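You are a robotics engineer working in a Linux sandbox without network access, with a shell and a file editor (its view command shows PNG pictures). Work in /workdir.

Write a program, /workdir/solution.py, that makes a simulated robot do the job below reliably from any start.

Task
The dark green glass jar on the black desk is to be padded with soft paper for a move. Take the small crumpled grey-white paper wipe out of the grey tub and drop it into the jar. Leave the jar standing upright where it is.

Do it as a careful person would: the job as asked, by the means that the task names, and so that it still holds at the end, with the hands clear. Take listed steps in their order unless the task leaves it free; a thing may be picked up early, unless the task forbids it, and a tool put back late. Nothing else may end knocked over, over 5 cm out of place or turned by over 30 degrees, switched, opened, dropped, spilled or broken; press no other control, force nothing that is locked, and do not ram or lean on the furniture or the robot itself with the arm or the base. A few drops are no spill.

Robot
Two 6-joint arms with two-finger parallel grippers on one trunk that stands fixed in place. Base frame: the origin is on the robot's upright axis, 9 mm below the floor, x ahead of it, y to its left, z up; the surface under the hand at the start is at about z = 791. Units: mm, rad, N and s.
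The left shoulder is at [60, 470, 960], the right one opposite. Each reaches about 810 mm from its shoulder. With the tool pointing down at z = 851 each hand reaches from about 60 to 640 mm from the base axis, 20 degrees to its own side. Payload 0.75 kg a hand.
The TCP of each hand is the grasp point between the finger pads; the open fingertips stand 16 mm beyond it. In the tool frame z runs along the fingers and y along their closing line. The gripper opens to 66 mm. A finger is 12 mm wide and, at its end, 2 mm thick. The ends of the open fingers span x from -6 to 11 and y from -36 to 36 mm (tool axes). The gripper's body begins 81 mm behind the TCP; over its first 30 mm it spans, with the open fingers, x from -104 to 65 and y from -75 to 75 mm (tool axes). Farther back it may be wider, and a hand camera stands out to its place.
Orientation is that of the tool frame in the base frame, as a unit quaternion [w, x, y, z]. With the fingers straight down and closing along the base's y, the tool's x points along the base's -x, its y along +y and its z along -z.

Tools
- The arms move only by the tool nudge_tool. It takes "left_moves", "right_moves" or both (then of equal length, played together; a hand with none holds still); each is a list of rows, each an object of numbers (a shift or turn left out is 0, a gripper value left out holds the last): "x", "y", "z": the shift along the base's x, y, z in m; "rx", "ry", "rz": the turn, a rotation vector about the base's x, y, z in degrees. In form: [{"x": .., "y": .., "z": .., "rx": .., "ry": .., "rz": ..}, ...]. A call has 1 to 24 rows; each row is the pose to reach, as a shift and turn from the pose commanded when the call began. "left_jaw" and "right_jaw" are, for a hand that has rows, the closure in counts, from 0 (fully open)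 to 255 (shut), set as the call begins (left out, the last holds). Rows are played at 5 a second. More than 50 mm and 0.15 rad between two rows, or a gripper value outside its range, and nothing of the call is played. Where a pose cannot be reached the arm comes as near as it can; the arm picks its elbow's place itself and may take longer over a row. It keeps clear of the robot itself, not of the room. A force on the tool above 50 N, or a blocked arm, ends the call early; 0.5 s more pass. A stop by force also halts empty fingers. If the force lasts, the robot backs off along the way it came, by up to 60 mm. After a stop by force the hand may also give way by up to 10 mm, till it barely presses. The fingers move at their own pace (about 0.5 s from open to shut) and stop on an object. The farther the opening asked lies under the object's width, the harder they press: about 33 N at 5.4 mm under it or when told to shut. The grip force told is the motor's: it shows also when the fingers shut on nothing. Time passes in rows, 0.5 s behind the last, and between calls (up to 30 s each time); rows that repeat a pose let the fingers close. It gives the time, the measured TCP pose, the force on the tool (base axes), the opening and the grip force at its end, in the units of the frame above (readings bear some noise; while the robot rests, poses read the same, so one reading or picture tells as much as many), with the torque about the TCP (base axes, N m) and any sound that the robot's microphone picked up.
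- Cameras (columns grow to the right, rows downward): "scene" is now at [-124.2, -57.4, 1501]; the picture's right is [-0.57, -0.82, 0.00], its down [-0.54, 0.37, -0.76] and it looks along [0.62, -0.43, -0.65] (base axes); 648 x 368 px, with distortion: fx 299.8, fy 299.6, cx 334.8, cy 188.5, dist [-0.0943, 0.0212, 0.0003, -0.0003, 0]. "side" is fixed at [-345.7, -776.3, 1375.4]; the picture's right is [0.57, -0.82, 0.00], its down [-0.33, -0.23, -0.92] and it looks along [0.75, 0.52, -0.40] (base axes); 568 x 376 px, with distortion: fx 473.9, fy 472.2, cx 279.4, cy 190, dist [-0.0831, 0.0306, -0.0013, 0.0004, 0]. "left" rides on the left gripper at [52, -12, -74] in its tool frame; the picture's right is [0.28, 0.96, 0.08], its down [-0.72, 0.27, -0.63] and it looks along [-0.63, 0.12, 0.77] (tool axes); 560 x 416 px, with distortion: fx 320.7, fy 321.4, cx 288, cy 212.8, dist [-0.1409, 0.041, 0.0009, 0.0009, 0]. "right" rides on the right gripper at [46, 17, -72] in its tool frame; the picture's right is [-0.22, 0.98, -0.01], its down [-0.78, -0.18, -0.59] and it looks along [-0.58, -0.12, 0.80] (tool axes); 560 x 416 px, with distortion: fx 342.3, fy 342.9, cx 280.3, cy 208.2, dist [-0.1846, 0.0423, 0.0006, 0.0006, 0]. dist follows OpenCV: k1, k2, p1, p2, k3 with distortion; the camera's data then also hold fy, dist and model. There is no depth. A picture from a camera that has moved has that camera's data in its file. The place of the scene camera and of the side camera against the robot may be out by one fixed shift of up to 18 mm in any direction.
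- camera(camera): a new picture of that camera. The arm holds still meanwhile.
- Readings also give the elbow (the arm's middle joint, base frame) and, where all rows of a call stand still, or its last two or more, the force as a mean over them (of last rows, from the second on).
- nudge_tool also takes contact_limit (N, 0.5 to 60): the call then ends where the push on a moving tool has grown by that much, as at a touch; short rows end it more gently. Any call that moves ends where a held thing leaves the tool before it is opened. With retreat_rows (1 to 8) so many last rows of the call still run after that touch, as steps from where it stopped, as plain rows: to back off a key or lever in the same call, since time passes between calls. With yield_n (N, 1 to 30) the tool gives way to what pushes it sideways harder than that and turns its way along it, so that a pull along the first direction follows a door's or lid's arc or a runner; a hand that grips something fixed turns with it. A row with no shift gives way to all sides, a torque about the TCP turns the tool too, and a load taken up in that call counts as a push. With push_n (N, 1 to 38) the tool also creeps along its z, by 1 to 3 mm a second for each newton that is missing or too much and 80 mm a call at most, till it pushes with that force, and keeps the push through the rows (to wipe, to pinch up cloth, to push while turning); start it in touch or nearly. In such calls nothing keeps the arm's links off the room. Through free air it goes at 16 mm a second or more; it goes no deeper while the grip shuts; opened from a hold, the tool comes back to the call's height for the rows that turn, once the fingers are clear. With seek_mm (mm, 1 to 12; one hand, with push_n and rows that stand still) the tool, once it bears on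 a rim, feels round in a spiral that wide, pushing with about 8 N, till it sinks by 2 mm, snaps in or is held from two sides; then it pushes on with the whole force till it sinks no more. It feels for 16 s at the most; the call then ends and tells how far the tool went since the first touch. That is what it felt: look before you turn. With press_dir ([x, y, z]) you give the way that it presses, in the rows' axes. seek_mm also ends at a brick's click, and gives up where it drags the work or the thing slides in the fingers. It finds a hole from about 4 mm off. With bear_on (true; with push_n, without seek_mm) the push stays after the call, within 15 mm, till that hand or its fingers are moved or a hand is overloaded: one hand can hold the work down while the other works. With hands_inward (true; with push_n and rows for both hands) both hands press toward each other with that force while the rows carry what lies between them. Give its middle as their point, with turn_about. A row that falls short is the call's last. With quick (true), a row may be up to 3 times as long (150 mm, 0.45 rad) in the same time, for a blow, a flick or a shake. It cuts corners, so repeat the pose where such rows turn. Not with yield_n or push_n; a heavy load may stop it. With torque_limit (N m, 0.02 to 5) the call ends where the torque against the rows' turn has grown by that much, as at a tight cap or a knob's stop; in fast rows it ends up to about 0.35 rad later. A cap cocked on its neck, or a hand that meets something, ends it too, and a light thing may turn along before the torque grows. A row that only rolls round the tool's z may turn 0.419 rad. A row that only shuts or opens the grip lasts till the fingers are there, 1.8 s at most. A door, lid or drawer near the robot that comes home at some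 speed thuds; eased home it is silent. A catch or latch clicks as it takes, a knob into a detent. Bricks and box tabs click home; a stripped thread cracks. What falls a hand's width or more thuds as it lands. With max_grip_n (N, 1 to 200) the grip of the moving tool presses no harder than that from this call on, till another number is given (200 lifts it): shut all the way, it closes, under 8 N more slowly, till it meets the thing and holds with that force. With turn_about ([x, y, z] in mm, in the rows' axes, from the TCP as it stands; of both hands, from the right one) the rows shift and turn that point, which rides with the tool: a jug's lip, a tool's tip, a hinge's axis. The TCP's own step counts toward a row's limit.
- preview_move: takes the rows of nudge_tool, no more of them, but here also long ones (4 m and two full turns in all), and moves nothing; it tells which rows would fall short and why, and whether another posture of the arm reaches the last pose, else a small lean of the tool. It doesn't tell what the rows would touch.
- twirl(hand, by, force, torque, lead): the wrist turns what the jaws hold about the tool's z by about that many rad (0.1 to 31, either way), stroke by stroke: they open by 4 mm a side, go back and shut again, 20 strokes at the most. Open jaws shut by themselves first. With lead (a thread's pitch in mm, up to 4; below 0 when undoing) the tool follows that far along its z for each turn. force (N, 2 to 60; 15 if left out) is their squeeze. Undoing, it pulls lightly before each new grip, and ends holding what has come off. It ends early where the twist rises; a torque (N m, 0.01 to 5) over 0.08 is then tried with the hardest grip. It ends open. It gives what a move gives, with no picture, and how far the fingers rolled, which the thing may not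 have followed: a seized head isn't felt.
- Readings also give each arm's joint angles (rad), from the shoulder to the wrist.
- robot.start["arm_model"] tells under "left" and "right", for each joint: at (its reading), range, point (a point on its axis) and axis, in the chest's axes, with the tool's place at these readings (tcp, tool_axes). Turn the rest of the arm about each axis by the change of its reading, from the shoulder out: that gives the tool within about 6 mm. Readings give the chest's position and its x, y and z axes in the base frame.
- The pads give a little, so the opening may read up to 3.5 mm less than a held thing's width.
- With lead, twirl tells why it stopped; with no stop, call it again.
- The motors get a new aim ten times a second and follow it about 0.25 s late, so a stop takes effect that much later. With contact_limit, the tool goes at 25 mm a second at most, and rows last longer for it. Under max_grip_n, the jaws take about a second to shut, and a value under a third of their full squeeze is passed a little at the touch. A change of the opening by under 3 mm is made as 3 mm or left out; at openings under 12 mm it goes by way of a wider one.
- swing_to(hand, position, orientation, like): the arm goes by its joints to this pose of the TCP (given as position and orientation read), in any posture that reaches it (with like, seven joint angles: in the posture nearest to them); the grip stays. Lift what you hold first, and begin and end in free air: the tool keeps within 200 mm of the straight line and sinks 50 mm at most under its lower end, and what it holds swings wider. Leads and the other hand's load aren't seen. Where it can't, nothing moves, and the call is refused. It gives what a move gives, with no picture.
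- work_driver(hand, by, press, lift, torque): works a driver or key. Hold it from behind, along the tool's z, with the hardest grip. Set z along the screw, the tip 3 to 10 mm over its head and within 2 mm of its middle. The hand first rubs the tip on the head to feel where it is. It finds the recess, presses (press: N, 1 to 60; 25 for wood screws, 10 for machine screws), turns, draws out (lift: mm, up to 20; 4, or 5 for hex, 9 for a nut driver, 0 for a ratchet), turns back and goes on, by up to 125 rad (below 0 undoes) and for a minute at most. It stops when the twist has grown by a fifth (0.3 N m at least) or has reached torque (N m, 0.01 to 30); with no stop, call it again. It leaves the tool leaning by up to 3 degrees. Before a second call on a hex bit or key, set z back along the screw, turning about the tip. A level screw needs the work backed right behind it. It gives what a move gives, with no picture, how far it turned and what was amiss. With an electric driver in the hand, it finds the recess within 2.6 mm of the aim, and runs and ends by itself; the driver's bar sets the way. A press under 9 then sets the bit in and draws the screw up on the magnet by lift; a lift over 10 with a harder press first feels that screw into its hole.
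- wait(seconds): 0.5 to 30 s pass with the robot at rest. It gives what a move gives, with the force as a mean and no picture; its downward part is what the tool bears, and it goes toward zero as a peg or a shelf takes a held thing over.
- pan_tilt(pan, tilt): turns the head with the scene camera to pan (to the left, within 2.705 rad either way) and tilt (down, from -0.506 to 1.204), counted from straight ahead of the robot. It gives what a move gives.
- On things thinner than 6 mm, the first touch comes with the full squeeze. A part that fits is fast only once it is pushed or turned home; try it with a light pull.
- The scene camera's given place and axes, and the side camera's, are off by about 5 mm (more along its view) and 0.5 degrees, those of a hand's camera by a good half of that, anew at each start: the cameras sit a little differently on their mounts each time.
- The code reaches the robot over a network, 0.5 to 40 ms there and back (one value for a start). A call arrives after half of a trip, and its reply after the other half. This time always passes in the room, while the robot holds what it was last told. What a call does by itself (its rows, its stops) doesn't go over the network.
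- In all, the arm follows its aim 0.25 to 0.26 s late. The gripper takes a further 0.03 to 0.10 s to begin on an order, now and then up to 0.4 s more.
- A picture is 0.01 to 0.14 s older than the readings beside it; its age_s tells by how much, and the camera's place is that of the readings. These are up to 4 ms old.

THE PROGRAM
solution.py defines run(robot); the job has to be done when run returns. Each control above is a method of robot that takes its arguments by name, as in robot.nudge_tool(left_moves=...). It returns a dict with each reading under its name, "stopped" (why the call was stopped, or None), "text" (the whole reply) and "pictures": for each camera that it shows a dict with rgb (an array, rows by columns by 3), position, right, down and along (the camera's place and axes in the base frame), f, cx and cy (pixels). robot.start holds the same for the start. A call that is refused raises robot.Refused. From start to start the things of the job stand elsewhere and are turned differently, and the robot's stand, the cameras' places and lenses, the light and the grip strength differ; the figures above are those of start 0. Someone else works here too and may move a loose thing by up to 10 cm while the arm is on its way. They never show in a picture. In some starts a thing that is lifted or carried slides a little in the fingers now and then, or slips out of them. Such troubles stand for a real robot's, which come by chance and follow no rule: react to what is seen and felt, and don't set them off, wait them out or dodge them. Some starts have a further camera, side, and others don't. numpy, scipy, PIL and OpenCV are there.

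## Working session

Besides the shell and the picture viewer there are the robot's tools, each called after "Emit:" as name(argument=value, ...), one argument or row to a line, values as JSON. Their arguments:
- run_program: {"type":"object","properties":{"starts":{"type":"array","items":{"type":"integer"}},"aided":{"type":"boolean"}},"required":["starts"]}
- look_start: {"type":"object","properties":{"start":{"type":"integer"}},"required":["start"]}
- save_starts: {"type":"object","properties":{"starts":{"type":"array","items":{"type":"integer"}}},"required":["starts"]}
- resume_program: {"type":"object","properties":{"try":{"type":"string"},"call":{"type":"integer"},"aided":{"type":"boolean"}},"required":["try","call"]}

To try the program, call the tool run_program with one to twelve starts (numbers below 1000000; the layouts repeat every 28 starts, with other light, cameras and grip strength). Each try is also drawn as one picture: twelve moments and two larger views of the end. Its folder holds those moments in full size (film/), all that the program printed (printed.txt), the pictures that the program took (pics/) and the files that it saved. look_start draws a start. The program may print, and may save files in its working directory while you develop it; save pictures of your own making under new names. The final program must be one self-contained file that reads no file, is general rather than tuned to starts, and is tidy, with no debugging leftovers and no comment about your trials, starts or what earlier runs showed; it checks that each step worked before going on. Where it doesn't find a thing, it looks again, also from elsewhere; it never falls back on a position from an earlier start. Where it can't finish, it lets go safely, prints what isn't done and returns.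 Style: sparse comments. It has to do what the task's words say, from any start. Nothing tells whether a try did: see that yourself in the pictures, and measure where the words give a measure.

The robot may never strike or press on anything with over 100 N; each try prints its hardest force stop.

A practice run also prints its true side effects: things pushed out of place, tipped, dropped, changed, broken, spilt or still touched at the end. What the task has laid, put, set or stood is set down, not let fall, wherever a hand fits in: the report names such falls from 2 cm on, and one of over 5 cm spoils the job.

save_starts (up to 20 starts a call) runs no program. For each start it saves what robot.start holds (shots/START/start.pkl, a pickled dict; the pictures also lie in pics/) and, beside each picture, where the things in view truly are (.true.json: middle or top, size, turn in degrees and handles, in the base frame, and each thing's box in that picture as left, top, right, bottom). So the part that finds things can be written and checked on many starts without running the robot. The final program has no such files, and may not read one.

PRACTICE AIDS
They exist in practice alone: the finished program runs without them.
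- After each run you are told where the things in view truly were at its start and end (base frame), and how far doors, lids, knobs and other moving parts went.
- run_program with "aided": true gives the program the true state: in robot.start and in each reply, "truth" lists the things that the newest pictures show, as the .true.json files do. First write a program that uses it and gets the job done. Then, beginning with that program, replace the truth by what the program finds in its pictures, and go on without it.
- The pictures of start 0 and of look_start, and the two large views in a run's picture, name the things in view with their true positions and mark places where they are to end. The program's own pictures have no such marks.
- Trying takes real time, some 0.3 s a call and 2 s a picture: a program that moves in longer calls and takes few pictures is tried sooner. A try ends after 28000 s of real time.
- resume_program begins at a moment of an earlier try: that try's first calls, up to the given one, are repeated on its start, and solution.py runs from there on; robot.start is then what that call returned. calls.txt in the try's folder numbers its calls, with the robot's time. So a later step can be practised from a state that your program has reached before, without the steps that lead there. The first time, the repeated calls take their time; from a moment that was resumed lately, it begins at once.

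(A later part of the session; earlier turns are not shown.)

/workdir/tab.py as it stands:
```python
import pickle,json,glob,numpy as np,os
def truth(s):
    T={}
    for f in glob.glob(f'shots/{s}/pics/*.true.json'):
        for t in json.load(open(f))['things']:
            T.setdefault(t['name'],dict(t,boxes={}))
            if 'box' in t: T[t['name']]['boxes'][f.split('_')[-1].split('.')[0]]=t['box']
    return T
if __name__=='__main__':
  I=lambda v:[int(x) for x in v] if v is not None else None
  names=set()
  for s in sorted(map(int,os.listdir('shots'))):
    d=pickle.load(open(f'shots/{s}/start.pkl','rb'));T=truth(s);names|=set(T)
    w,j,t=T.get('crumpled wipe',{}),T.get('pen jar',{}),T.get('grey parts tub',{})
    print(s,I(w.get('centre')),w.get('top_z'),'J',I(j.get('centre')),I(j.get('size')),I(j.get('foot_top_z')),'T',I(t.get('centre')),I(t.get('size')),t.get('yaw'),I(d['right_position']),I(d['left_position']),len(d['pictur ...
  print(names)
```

View /workdir/pics/m_scene_0.png

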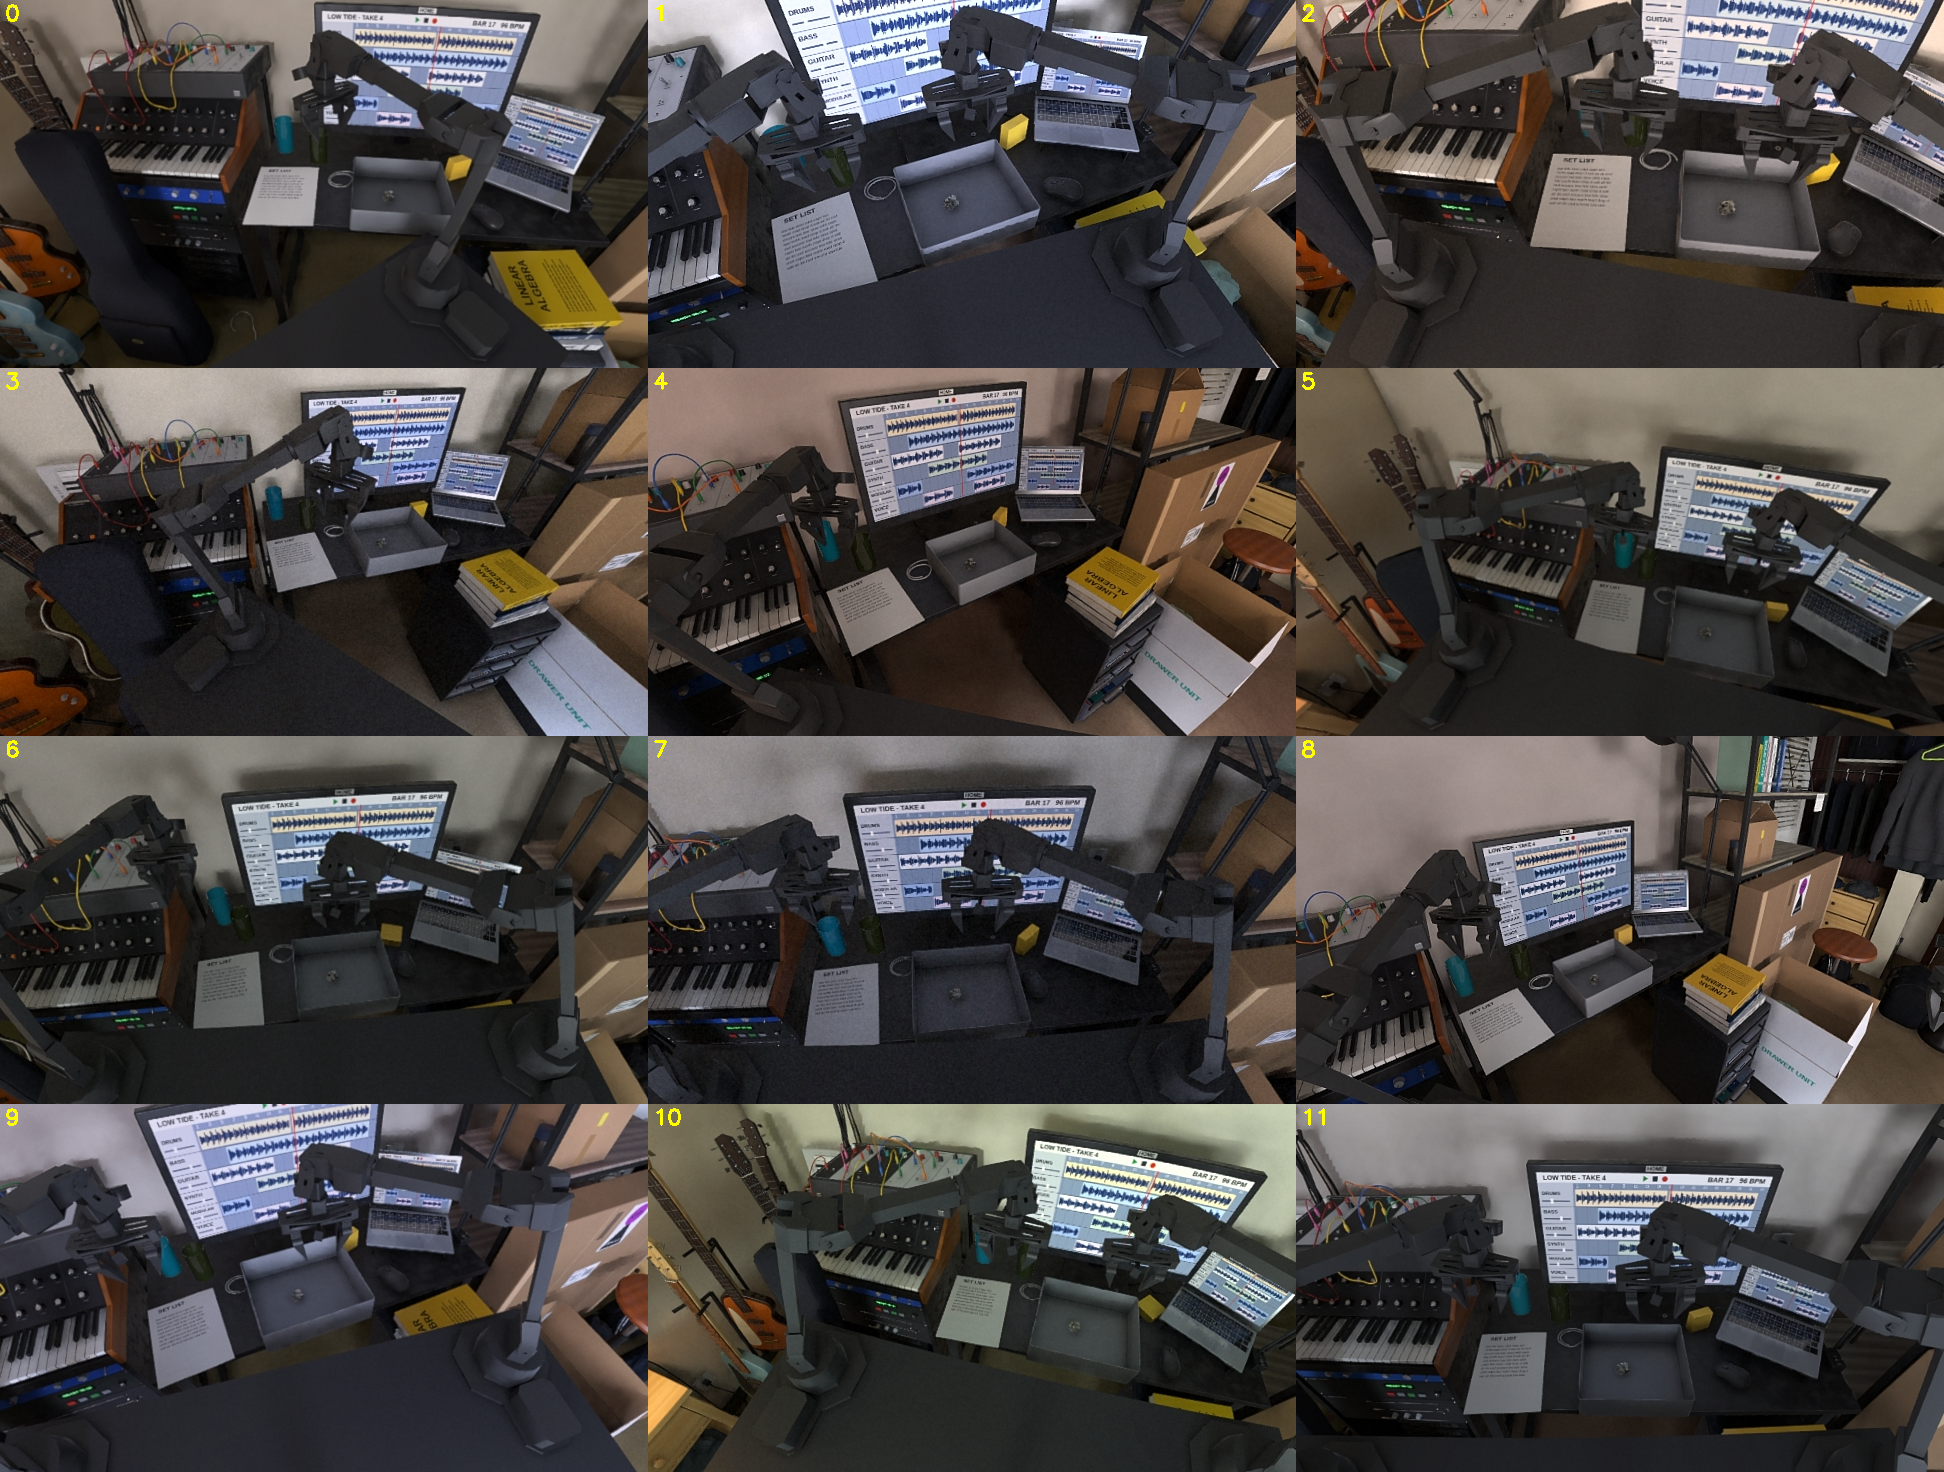

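View /workdir/pics/m_scene_12.png

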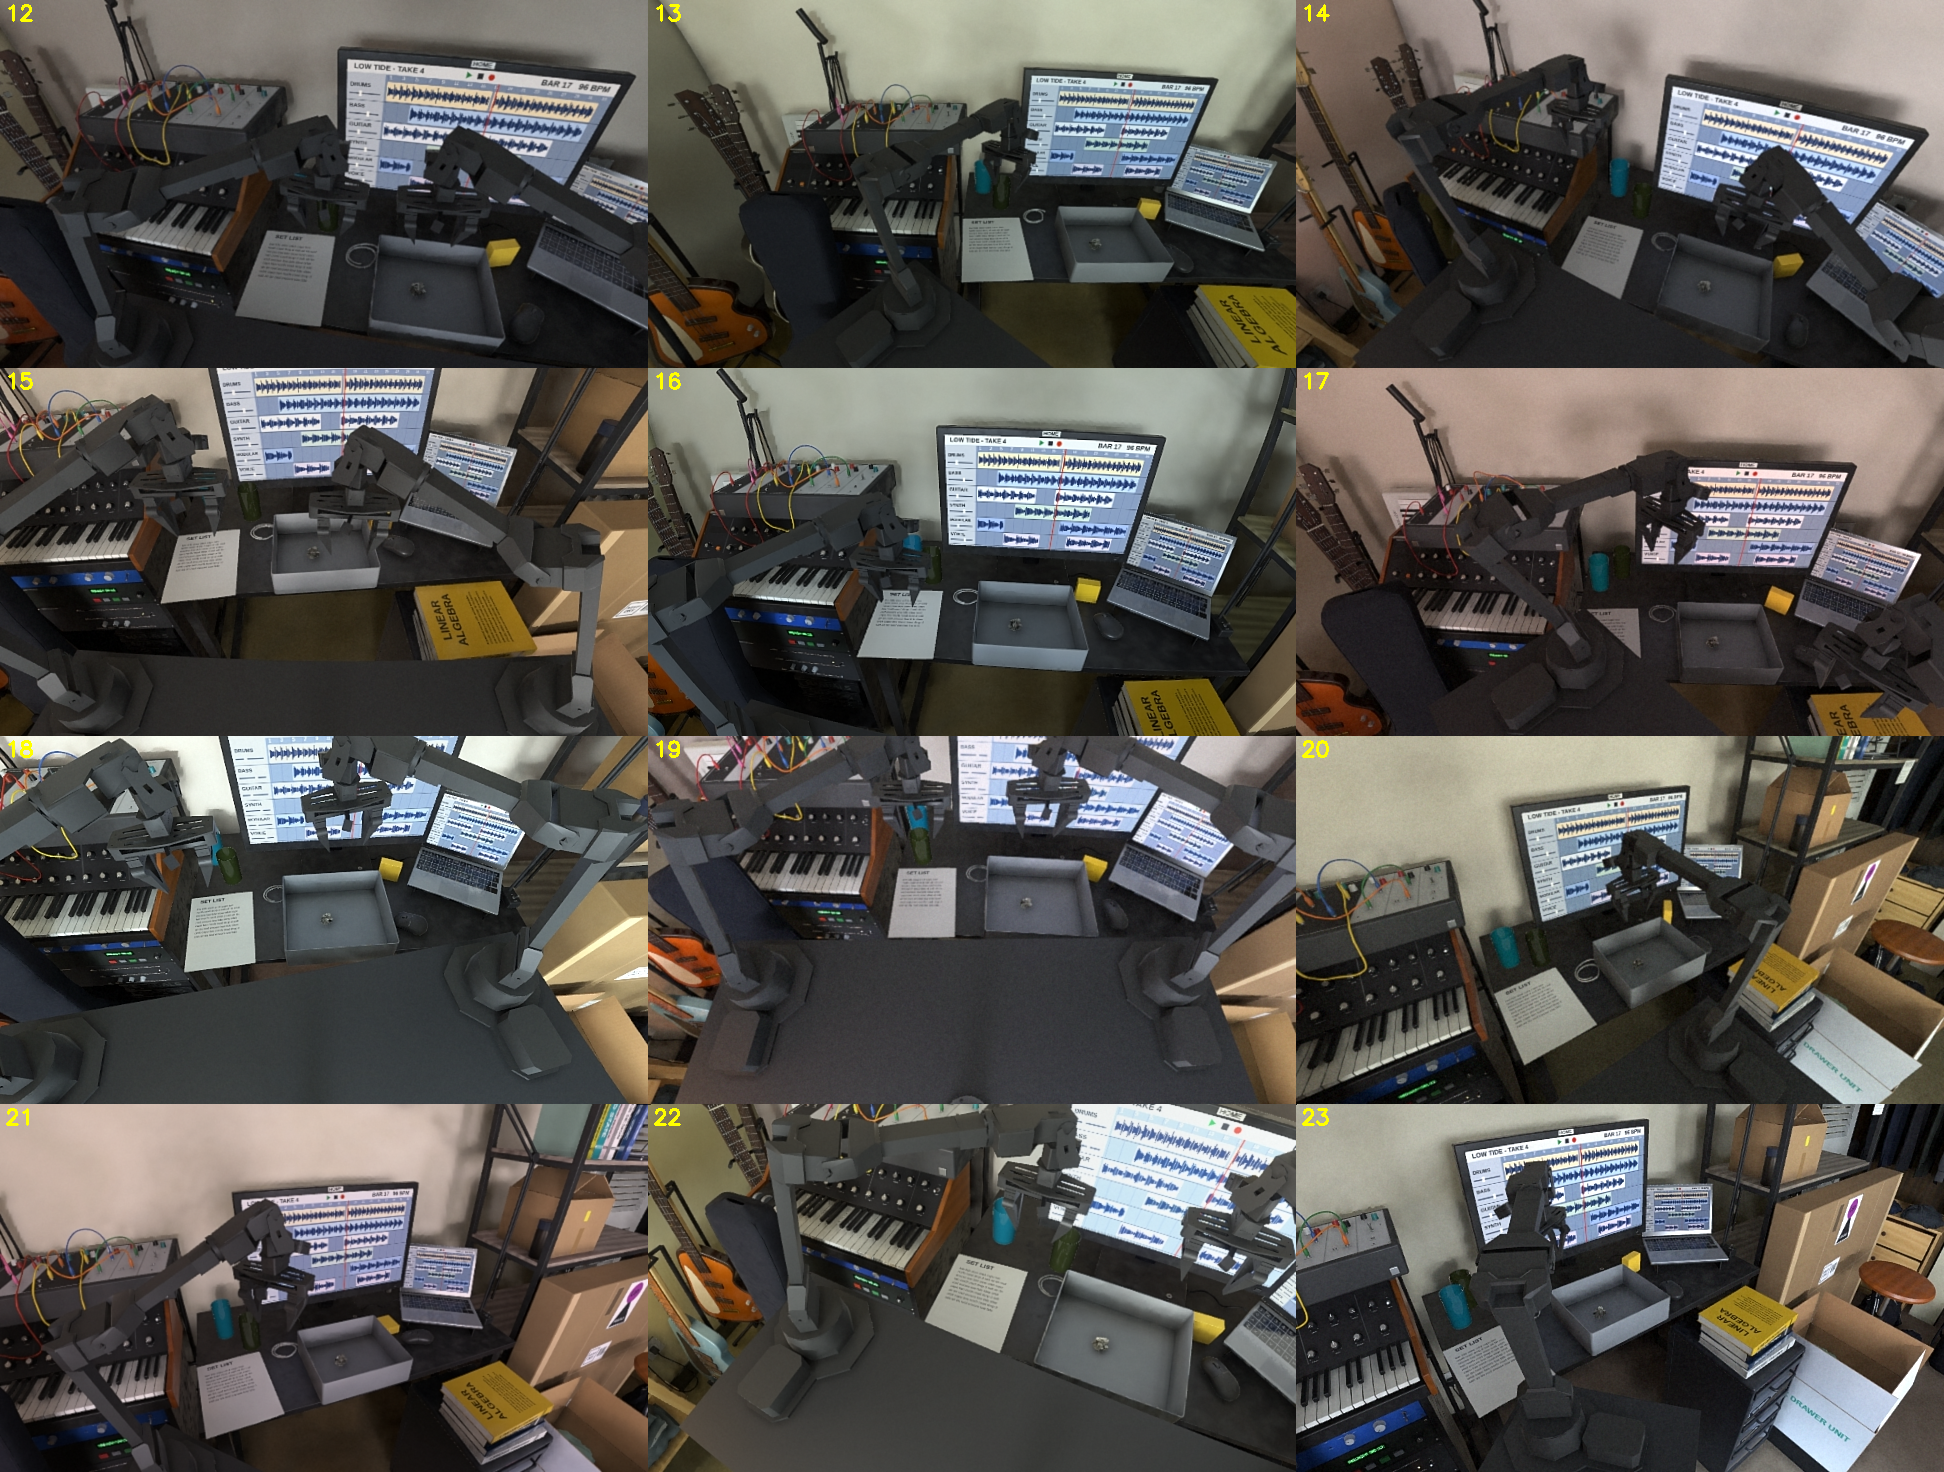

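View /workdir/pics/m_left_0.png

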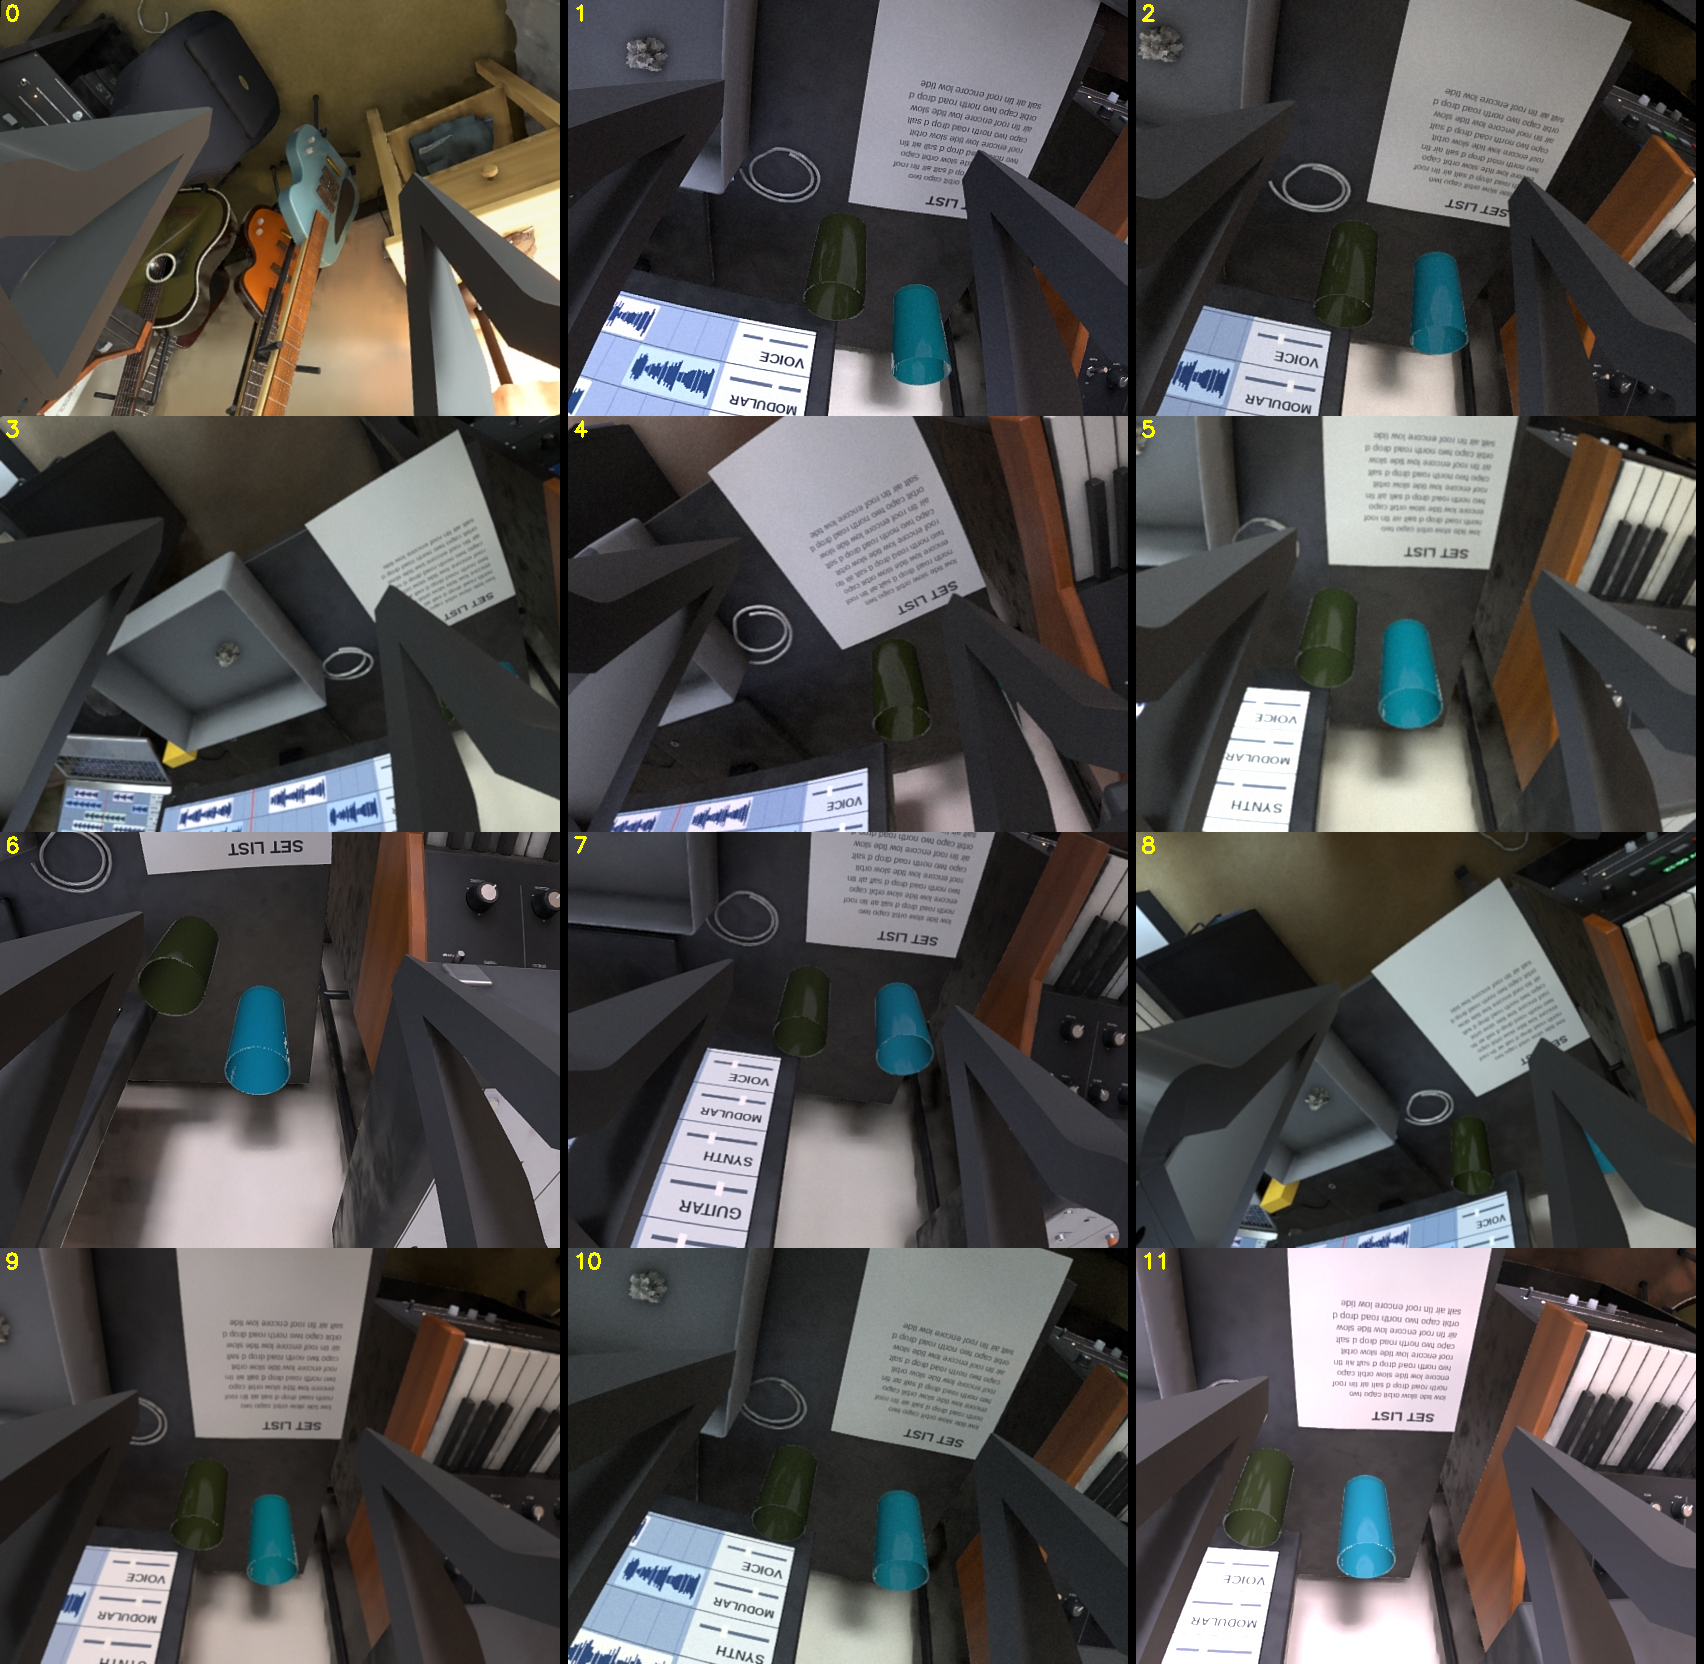

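View /workdir/pics/m_right_12.png

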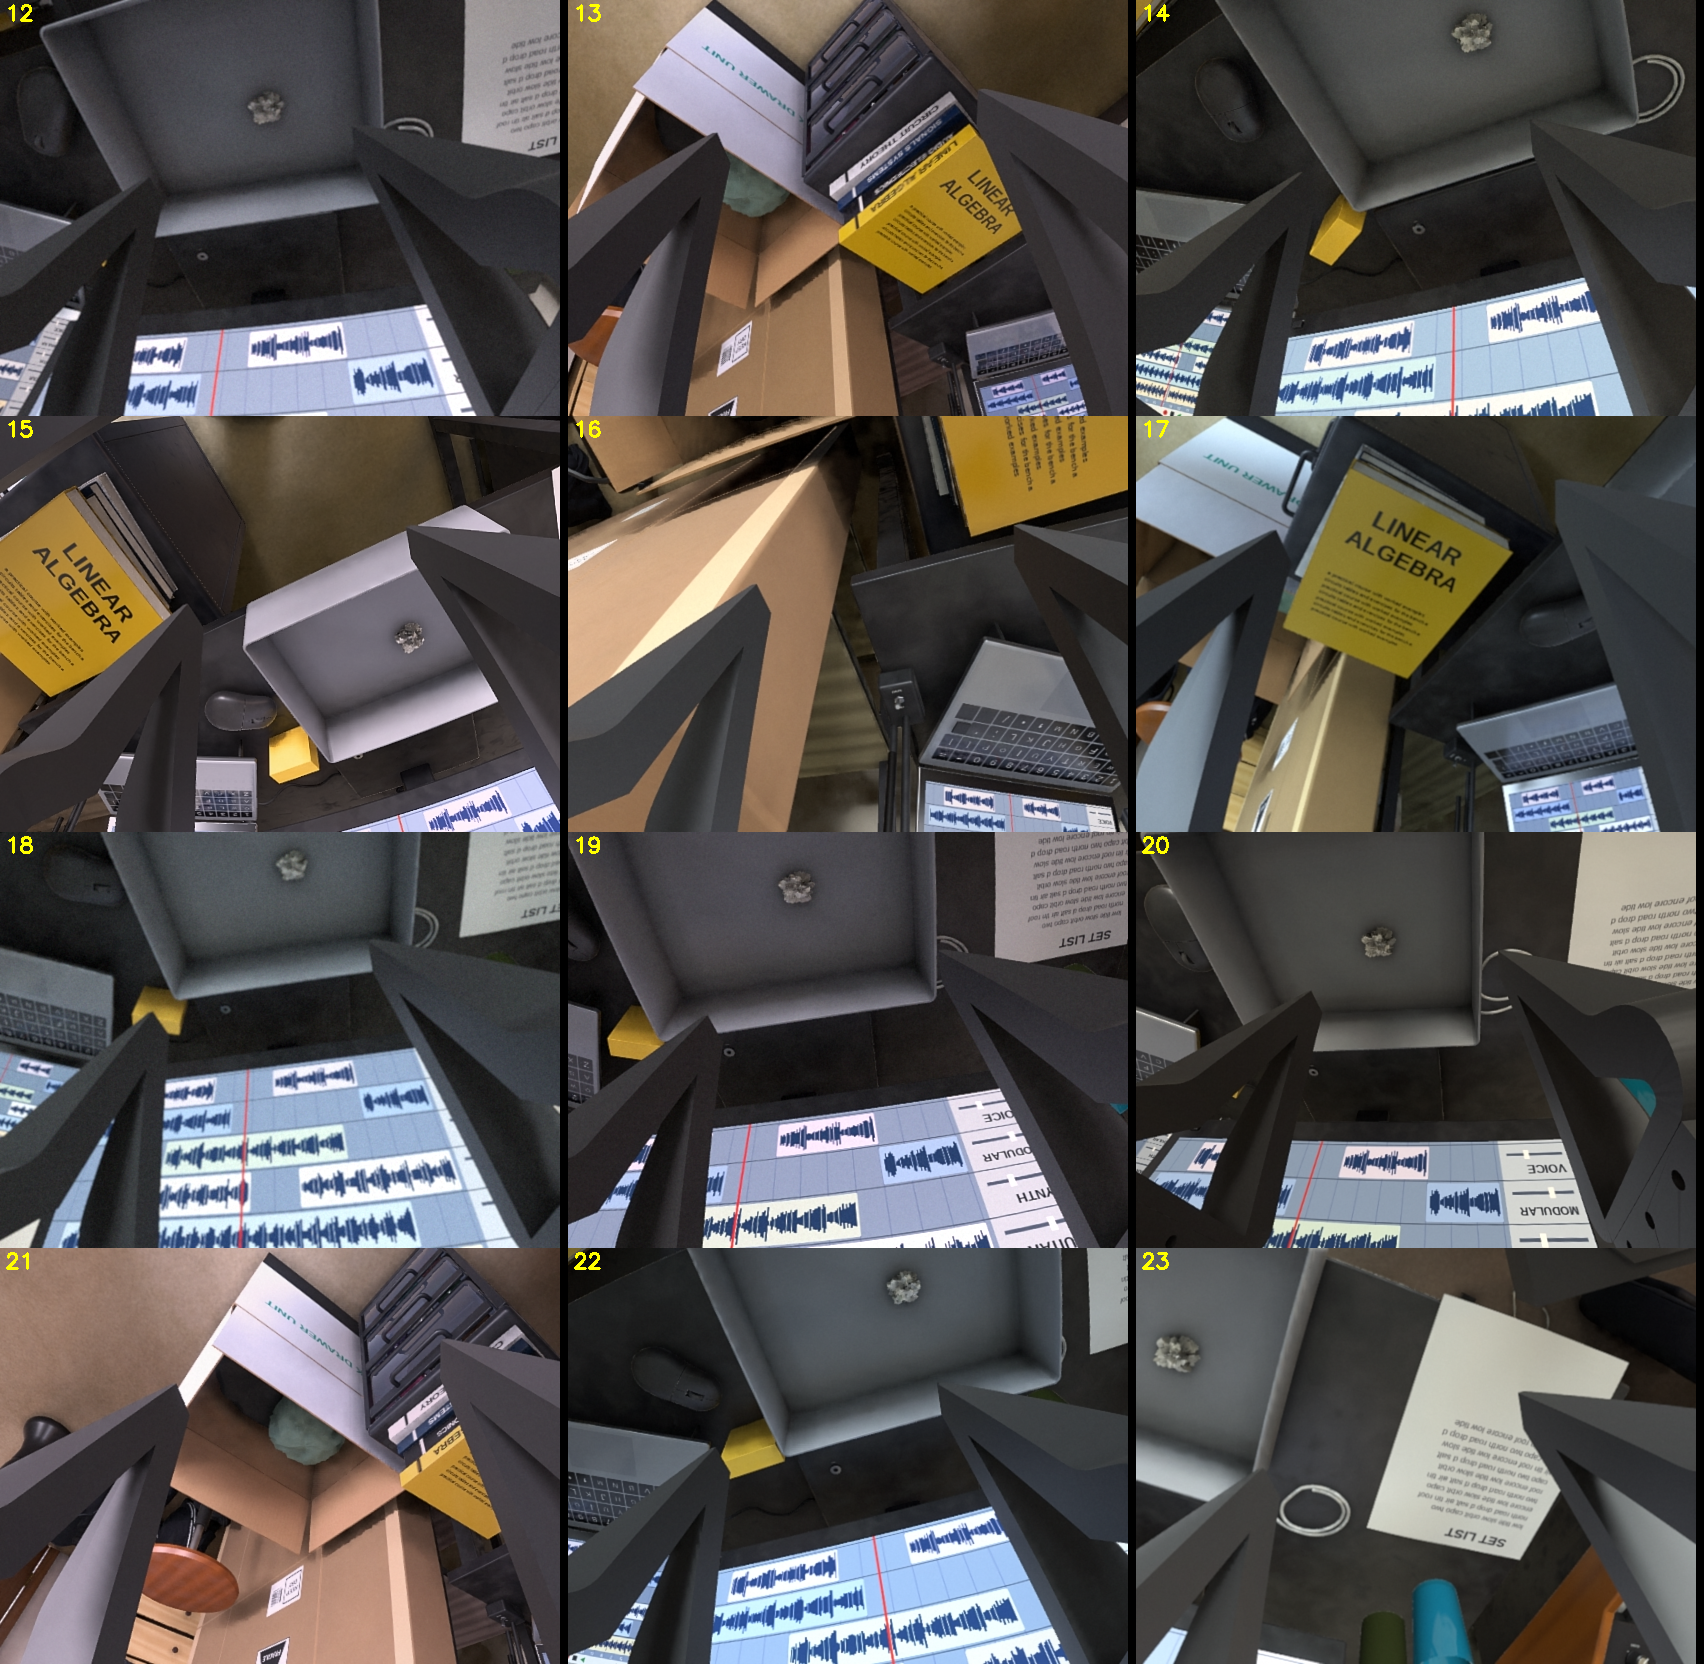

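```bash
cd /workdir; pip list 2>/dev/null | head -40; cat > a1.py <<'E'
from tab import *
import cv2
def proj(p,X):
    R=np.array([p['right'],p['down'],p['along']]);v=R@(np.array(X)-p['position']);x,y=v[:2]/v[2];k=p['dist'];r=x*x+y*y;g=1+k[0]*r+k[1]*r*r
    return np.array([p['f']*(x*g+2*k[2]*x*y+k[3]*(r+2*x*x))+p['cx'],p['fy']*(y*g+k[2]*(r+2*y*y)+2*k[3]*x*y)+p['cy']])
def tilt(P,sy):
    h=np.hypot(P[0]-60,P[1]-sy)
    for t in range(0,91):
        a=np.radians(t)
        if np.hypot(h-200*np.sin(a),P[2]+200*np.cos(a)-960)<590:return t
    return 99
for s in range(28):
    d=pickle.load(open(f'shots/{s}/start.pkl','rb'));T=truth(s)
    if s+28<40: T={**truth(s+28),**T}
    w,j=T['crumpled wipe'],T['pen jar'];W=w['centre'];J=j['centre'][:2]+[j['foot_top_z'][1]+25]
    e={c[:2]:(np.array([b[0]+b[2],b[1]+b[3]])/2-proj(d['pictures'][c],np.array(W)+[0,0,3])).round().astype(int).tolist() for c,b in w['boxes'].items()}
    g=T.get('drinking glass')
    print(s,'wipe tilt L/R',tilt(W,470),tilt(W,-470),'jar',tilt(J,470),tilt(J,-470),e,(np.array(g['centre'][:2])-J[:2],g['foot_top_z'][1]-J[2]+25) if g else None)
from scipy.spatial.transform import Rotation as Ro
A=[]
for s in range(40):
    d=pickle.load(open(f'shots/{s}/start.pkl','rb'))
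    for h in ['left','right']:
        q=d[h+'_orientation'];R=Ro.from_quat(q[1:]+q[:1]).as_matrix();p=d['pictures'][h]
        A.append(np.r_[R.T@(p['position']-d[h+'_position']),R.T@p['along'],R.T@p['right'],p['f'],p['rgb'].shape[:2],d['pictures']['scene']['position'],d['pictures']['scene']['f']])
np.set_printoptions(suppress=True,precision=2,linewidth=200)
A=np.array(A);print(A[0::2].min(0),A[0::2].max(0),A[1::2].min(0),A[1::2].max(0),sep='\n')
ims=[]
for s,c,b in [(18,'scene',(280,0,420,120)),(22,'scene',(400,0,540,120+30)),(0,'side',(0,0,140,120)),(3,'scene',(280,30,400,160))]:
    a=pickle.load(open(f'shots/{s}/start.pkl','rb'))['pictures'][c]['rgb'][b[1]:b[3],b[0]:b[2],::-1]
    a=(255*(a/255)**.6).astype(np.uint8)
    ims.append(cv2.resize(a,(int(a.shape[1]*450/a.shape[0]),450),interpolation=cv2.INTER_CUBIC))
cv2.imwrite('pics/g.png',np.hstack(ims))
E
python3 a1.py
```

```text
0 wipe tilt L/R 99 0 jar 99 24 {'si': [-1, -2], 'sc': [-3, -4], 'ri': [13, -10]} None
1 wipe tilt L/R 24 0 jar 4 99 {'si': [-3, -1], 'sc': [2, 1], 'ri': [15, -21], 'le': [5, -9]} None
2 wipe tilt L/R 28 0 jar 17 99 {'si': [-4, -5], 'sc': [-3, 3], 'ri': [11, 6], 'le': [-2, -8]} None
3 wipe tilt L/R 20 99 jar 12 99 {'si': [6, -9], 'sc': [0, -2], 'le': [10, -12]} None
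4 wipe tilt L/R 31 99 jar 8 99 {'si': [-2, -8], 'sc': [4, -1]} None
5 wipe tilt L/R 30 0 jar 14 74 {'si': [5, -3], 'sc': [3, -3], 'ri': [-5, 15], 'le': [-6, -2]} (array([ 37., 102.]), 16.0)
6 wipe tilt L/R 8 0 jar 0 99 {'si': [4, -4], 'sc': [-1, 0], 'ri': [8, -25]} None
7 wipe tilt L/R 3 0 jar 0 99 {'si': [5, -5], 'sc': [0, -2], 'ri': [-3, 17], 'le': [9, 11]} None
8 wipe tilt L/R 23 99 jar 27 99 {'si': [1, -3], 'sc': [2, 0], 'le': [1, 4]} None
9 wipe tilt L/R 22 0 jar 12 99 {'si': [4, -7], 'sc': [-2, -3], 'ri': [6, 2], 'le': [21, -14]} None
10 wipe tilt L/R 37 0 jar 34 99 {'si': [1, -4], 'sc': [0, 1], 'ri': [6, -13], 'le': [1, -12]} None
11 wipe tilt L/R 22 0 jar 27 99 {'si': [-2, -13], 'sc': [-4, -4], 'ri': [13, -13]} None
12 wipe tilt L/R 22 0 jar 6 99 {'si': [-5, -7], 'sc': [-5, 0], 'ri': [4, -11], 'le': [0, -4]} None
13 wipe tilt L/R 18 99 jar 6 99 {'si': [4, -1], 'sc': [1, -1], 'le': [42, 12]} None
14 wipe tilt L/R 0 0 jar 0 99 {'si': [2, -5], 'sc': [-1, 0], 'ri': [2, -15]} None
15 wipe tilt L/R 22 39 jar 50 99 {'si': [3, -4], 'sc': [-2, -3], 'ri': [1, 11]} None
16 wipe tilt L/R 37 36 jar 50 99 {'si': [0, -5], 'sc': [-1, 3]} None
17 wipe tilt L/R 0 99 jar 0 99 {'si': [1, -6], 'sc': [3, -1], 'le': [0, -4]} None
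18 wipe tilt L/R 42 0 jar 27 99 {'si': [-3, -6], 'sc': [0, 1], 'ri': [12, -32], 'le': [14, 13]} None
19 wipe tilt L/R 47 0 jar 4 99 {'si': [2, -7], 'sc': [-2, -6], 'ri': [-3, -12]} None
20 wipe tilt L/R 99 0 jar 99 27 {'si': [0, -5], 'sc': [-5, -4], 'ri': [3, -10]} None
21 wipe tilt L/R 6 99 jar 0 99 {'si': [2, -2], 'sc': [-2, -2], 'le': [6, 1]} None
22 wipe tilt L/R 8 0 jar 13 58 {'si': [3, -8], 'sc': [2, -3], 'ri': [-3, 1], 'le': [-2, -4]} (array([ 32., 184.]), 6.0)
23 wipe tilt L/R 99 0 jar 99 30 {'si': [5, -6], 'sc': [0, -4], 'ri': [21, 9]} None
24 wipe tilt L/R 20 0 jar 36 99 {'si': [-3, -4], 'sc': [-2, 1], 'ri': [17, -14], 'le': [1, -17]} None
25 wipe tilt L/R 33 0 jar 41 42 {'si': [3, -1], 'sc': [2, 0], 'ri': [-23, -16]} None
26 wipe tilt L/R 29 0 jar 24 99 {'si': [3, -4], 'sc': [1, 2], 'ri': [-10, 3], 'le': [22, 16]} None
27 wipe tilt L/R 18 0 jar 7 99 {'si': [5, -1], 'sc': [-3, -4], 'ri': [-9, 9], 'le': [2, 3]} None
[  44.94  -20.35  -74.36   -0.65    0.08    0.75    0.15    0.93   -0.1   311.9   416.    560.   -181.6  -103.   1470.9   252.2 ]
[  57.94   -6.92  -68.53   -0.51    0.22    0.84    0.36    0.99    0.11  402.2   416.    560.    -98.5    75.7  1539.7   378.2 ]
[  43.21    7.24  -75.35   -0.65   -0.22    0.75   -0.35    0.94   -0.09  307.6   416.    560.   -181.6  -103.   1470.9   252.2 ]
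[  57.69   20.31  -69.1    -0.51   -0.09    0.85   -0.17    0.99    0.1   411.2   416.    560.    -98.5    75.7  1539.7   378.2 ]
```

View /workdir/pics/g.png

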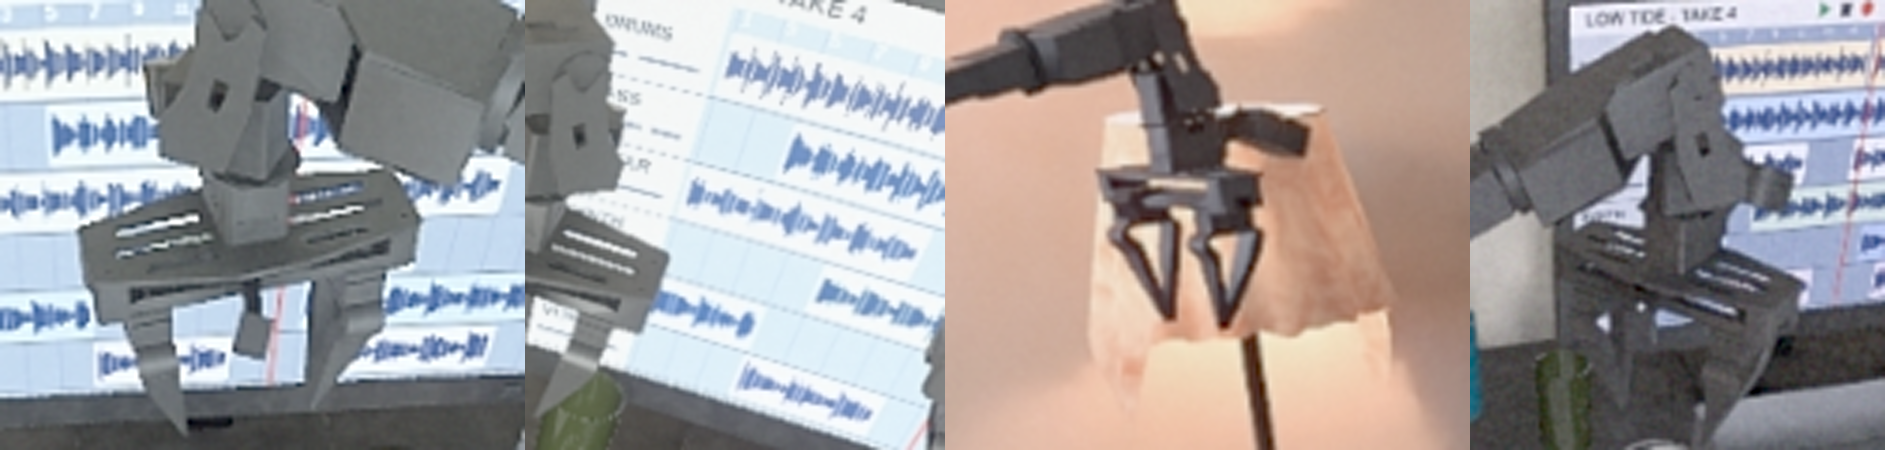

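```bash
cd /workdir; cat > solution.py <<'E'
import pickle
import numpy as np
from scipy.spatial.transform import Rotation as Ro
np.set_printoptions(suppress=True, precision=1)
SH={'left':np.array([60,470,960.]),'right':np.array([60,-470,960.])}
def frame(h,P,t):
    d=np.array(P)-SH[h];f=np.arctan2(d[1],d[0]);t=np.radians(t)
    z=np.array([np.sin(t)*np.cos(f),np.sin(t)*np.sin(f),-np.cos(t)]);y=np.array([-np.sin(f),np.cos(f),0])
    return np.c_[np.cross(y,z),y,z]
def tilt(h,P,t0=0):
    for t in range(t0,91):
        if np.linalg.norm(P-200*frame(h,P,t)[:,2]-SH[h])<590:return t
    return 99
class B:
    def __init__(s,r):
        s.r=r;s.last=r.start;s.log=[('start',r.start)];s.T={};s.note(r.start)
    def note(s,o):
        t=o.get('truth') or []
        if isinstance(t,dict):t=t.get('things',[])
        for x in t:s.T[x['name']]=x
    def pose(s,h):
        q=s.last[h+'_orientation'];return np.array(s.last[h+'_position']),Ro.from_quat(list(q[1:])+[q[0]]).as_matrix()
    def move(s,h,P,R,step=30,hold=0,**k):
        p,r=s.pose(h);d=P-p;w=Ro.from_matrix(R@r.T).as_rotvec()
        n=int(min(24-hold,max(1,np.ceil(np.linalg.norm(d)/step),np.ceil(np.linalg.norm(w)/.1))))
        rows=[dict(zip(['x','y','z','rx','ry','rz'],map(float,np.r_[d/1000,np.degrees(w)]*min(i,n)/n))) for i in range(1,n+1+hold)]
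        o=s.r.nudge_tool(**{h+'_moves':rows},**k);s.last=o;s.note(o);s.log.append(('move',o))
        p,r=s.pose(h)
        print('move',h,P,'err',p-P,np.degrees(Ro.from_matrix(r@R.T).as_rotvec()),o['stopped'],o[h+'_contact_force'],o[h+'_opening'],o[h+'_grip_force'],list(o.get('pictures',{})),o['time'])
    def pic(s,c,tag):
        o=s.r.camera(camera=c);s.note(o);s.log.append((tag,o));print(tag,c,s.T['crumpled wipe']['centre'],s.T['pen jar']['centre'])
def run(robot):
    b=B(robot)
    try: go(b)
    finally: pickle.dump(b.log,open('log.pkl','wb'))
def go(b):
    W=lambda:np.array(b.T['crumpled wipe']['centre'])
    J=lambda:np.array(b.T['pen jar']['centre'][:2]+[b.T['pen jar']['foot_top_z'][1]])
    Z=np.array([0,0,1.])
    h=min(SH,key=lambda h:max(tilt(h,W()),tilt(h,J()+25*Z)));o='left' if h=='right' else 'right'
    p,r=b.pose(o)
    if abs(p[1])<300:
        P=np.array([250,np.sign(SH[o][1])*400,max(p[2],1080)]);b.move(o,P,frame(o,P,0))
    b.pic('scene','scene')
    t=tilt(h,W(),10);R=frame(h,W(),t);print(h,t)
    def goto(P,t,**k):
        b.move(h,P,frame(h,P,tilt(h,P,t)),**k)
    f=np.cross(R[:,1],Z)
    goto(W()+220*Z-150*f,0);b.pic(h,'w')
    goto(W()+150*Z-70*f,t);b.pic(h,'w')
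    t=tilt(h,W(),10);R=frame(h,W(),t)
    for d in (90,50,30):
        b.move(h,W()+d*(Z-R[:,2])/2,R,15);b.pic(h,'w')
    G=W()+10*Z-3*R[:,0]
    b.move(h,G,R,8);b.move(h,G,R,8);b.pic(h,'w')
    b.move(h,*b.pose(h),hold=5,max_grip_n=15,**{h+'_jaw':255});b.pic(h,'held')
    b.move(h,G+60*(Z-R[:,2])/2,R,15)
    goto(np.r_[(G-70*f)[:2],J()[2]+80],t);b.pic(h,'held')
    t=tilt(h,J()+25*Z,35);R=frame(h,J(),t);f=np.cross(R[:,1],Z);print(t)
    goto(J()+120*Z-170*f,t);b.pic(h,'j')
    goto(J()+120*Z-110*f,t);b.pic(h,'j')
    goto(J()+70*Z-70*f,t);b.pic(h,'j')
    goto(J()+60*Z-20*f,t);b.pic(h,'j')
    goto(J()+30*Z,t,step=10);goto(J()+30*Z,t,step=10);b.pic(h,'j');b.pic('scene','scene')
    b.move(h,*b.pose(h),hold=3,**{h+'_jaw':60});b.pic(h,'drop')
    goto(J()+70*Z-20*f,t,**{h+'_jaw':0});b.pic(h,'after')
    goto(J()+130*Z-100*f,t);b.pic(h,'after');b.pic('scene','scene')
    print(b.log[-1][1].keys(),b.log[-7][1]['text'])
E
```

```text
(no output)
```

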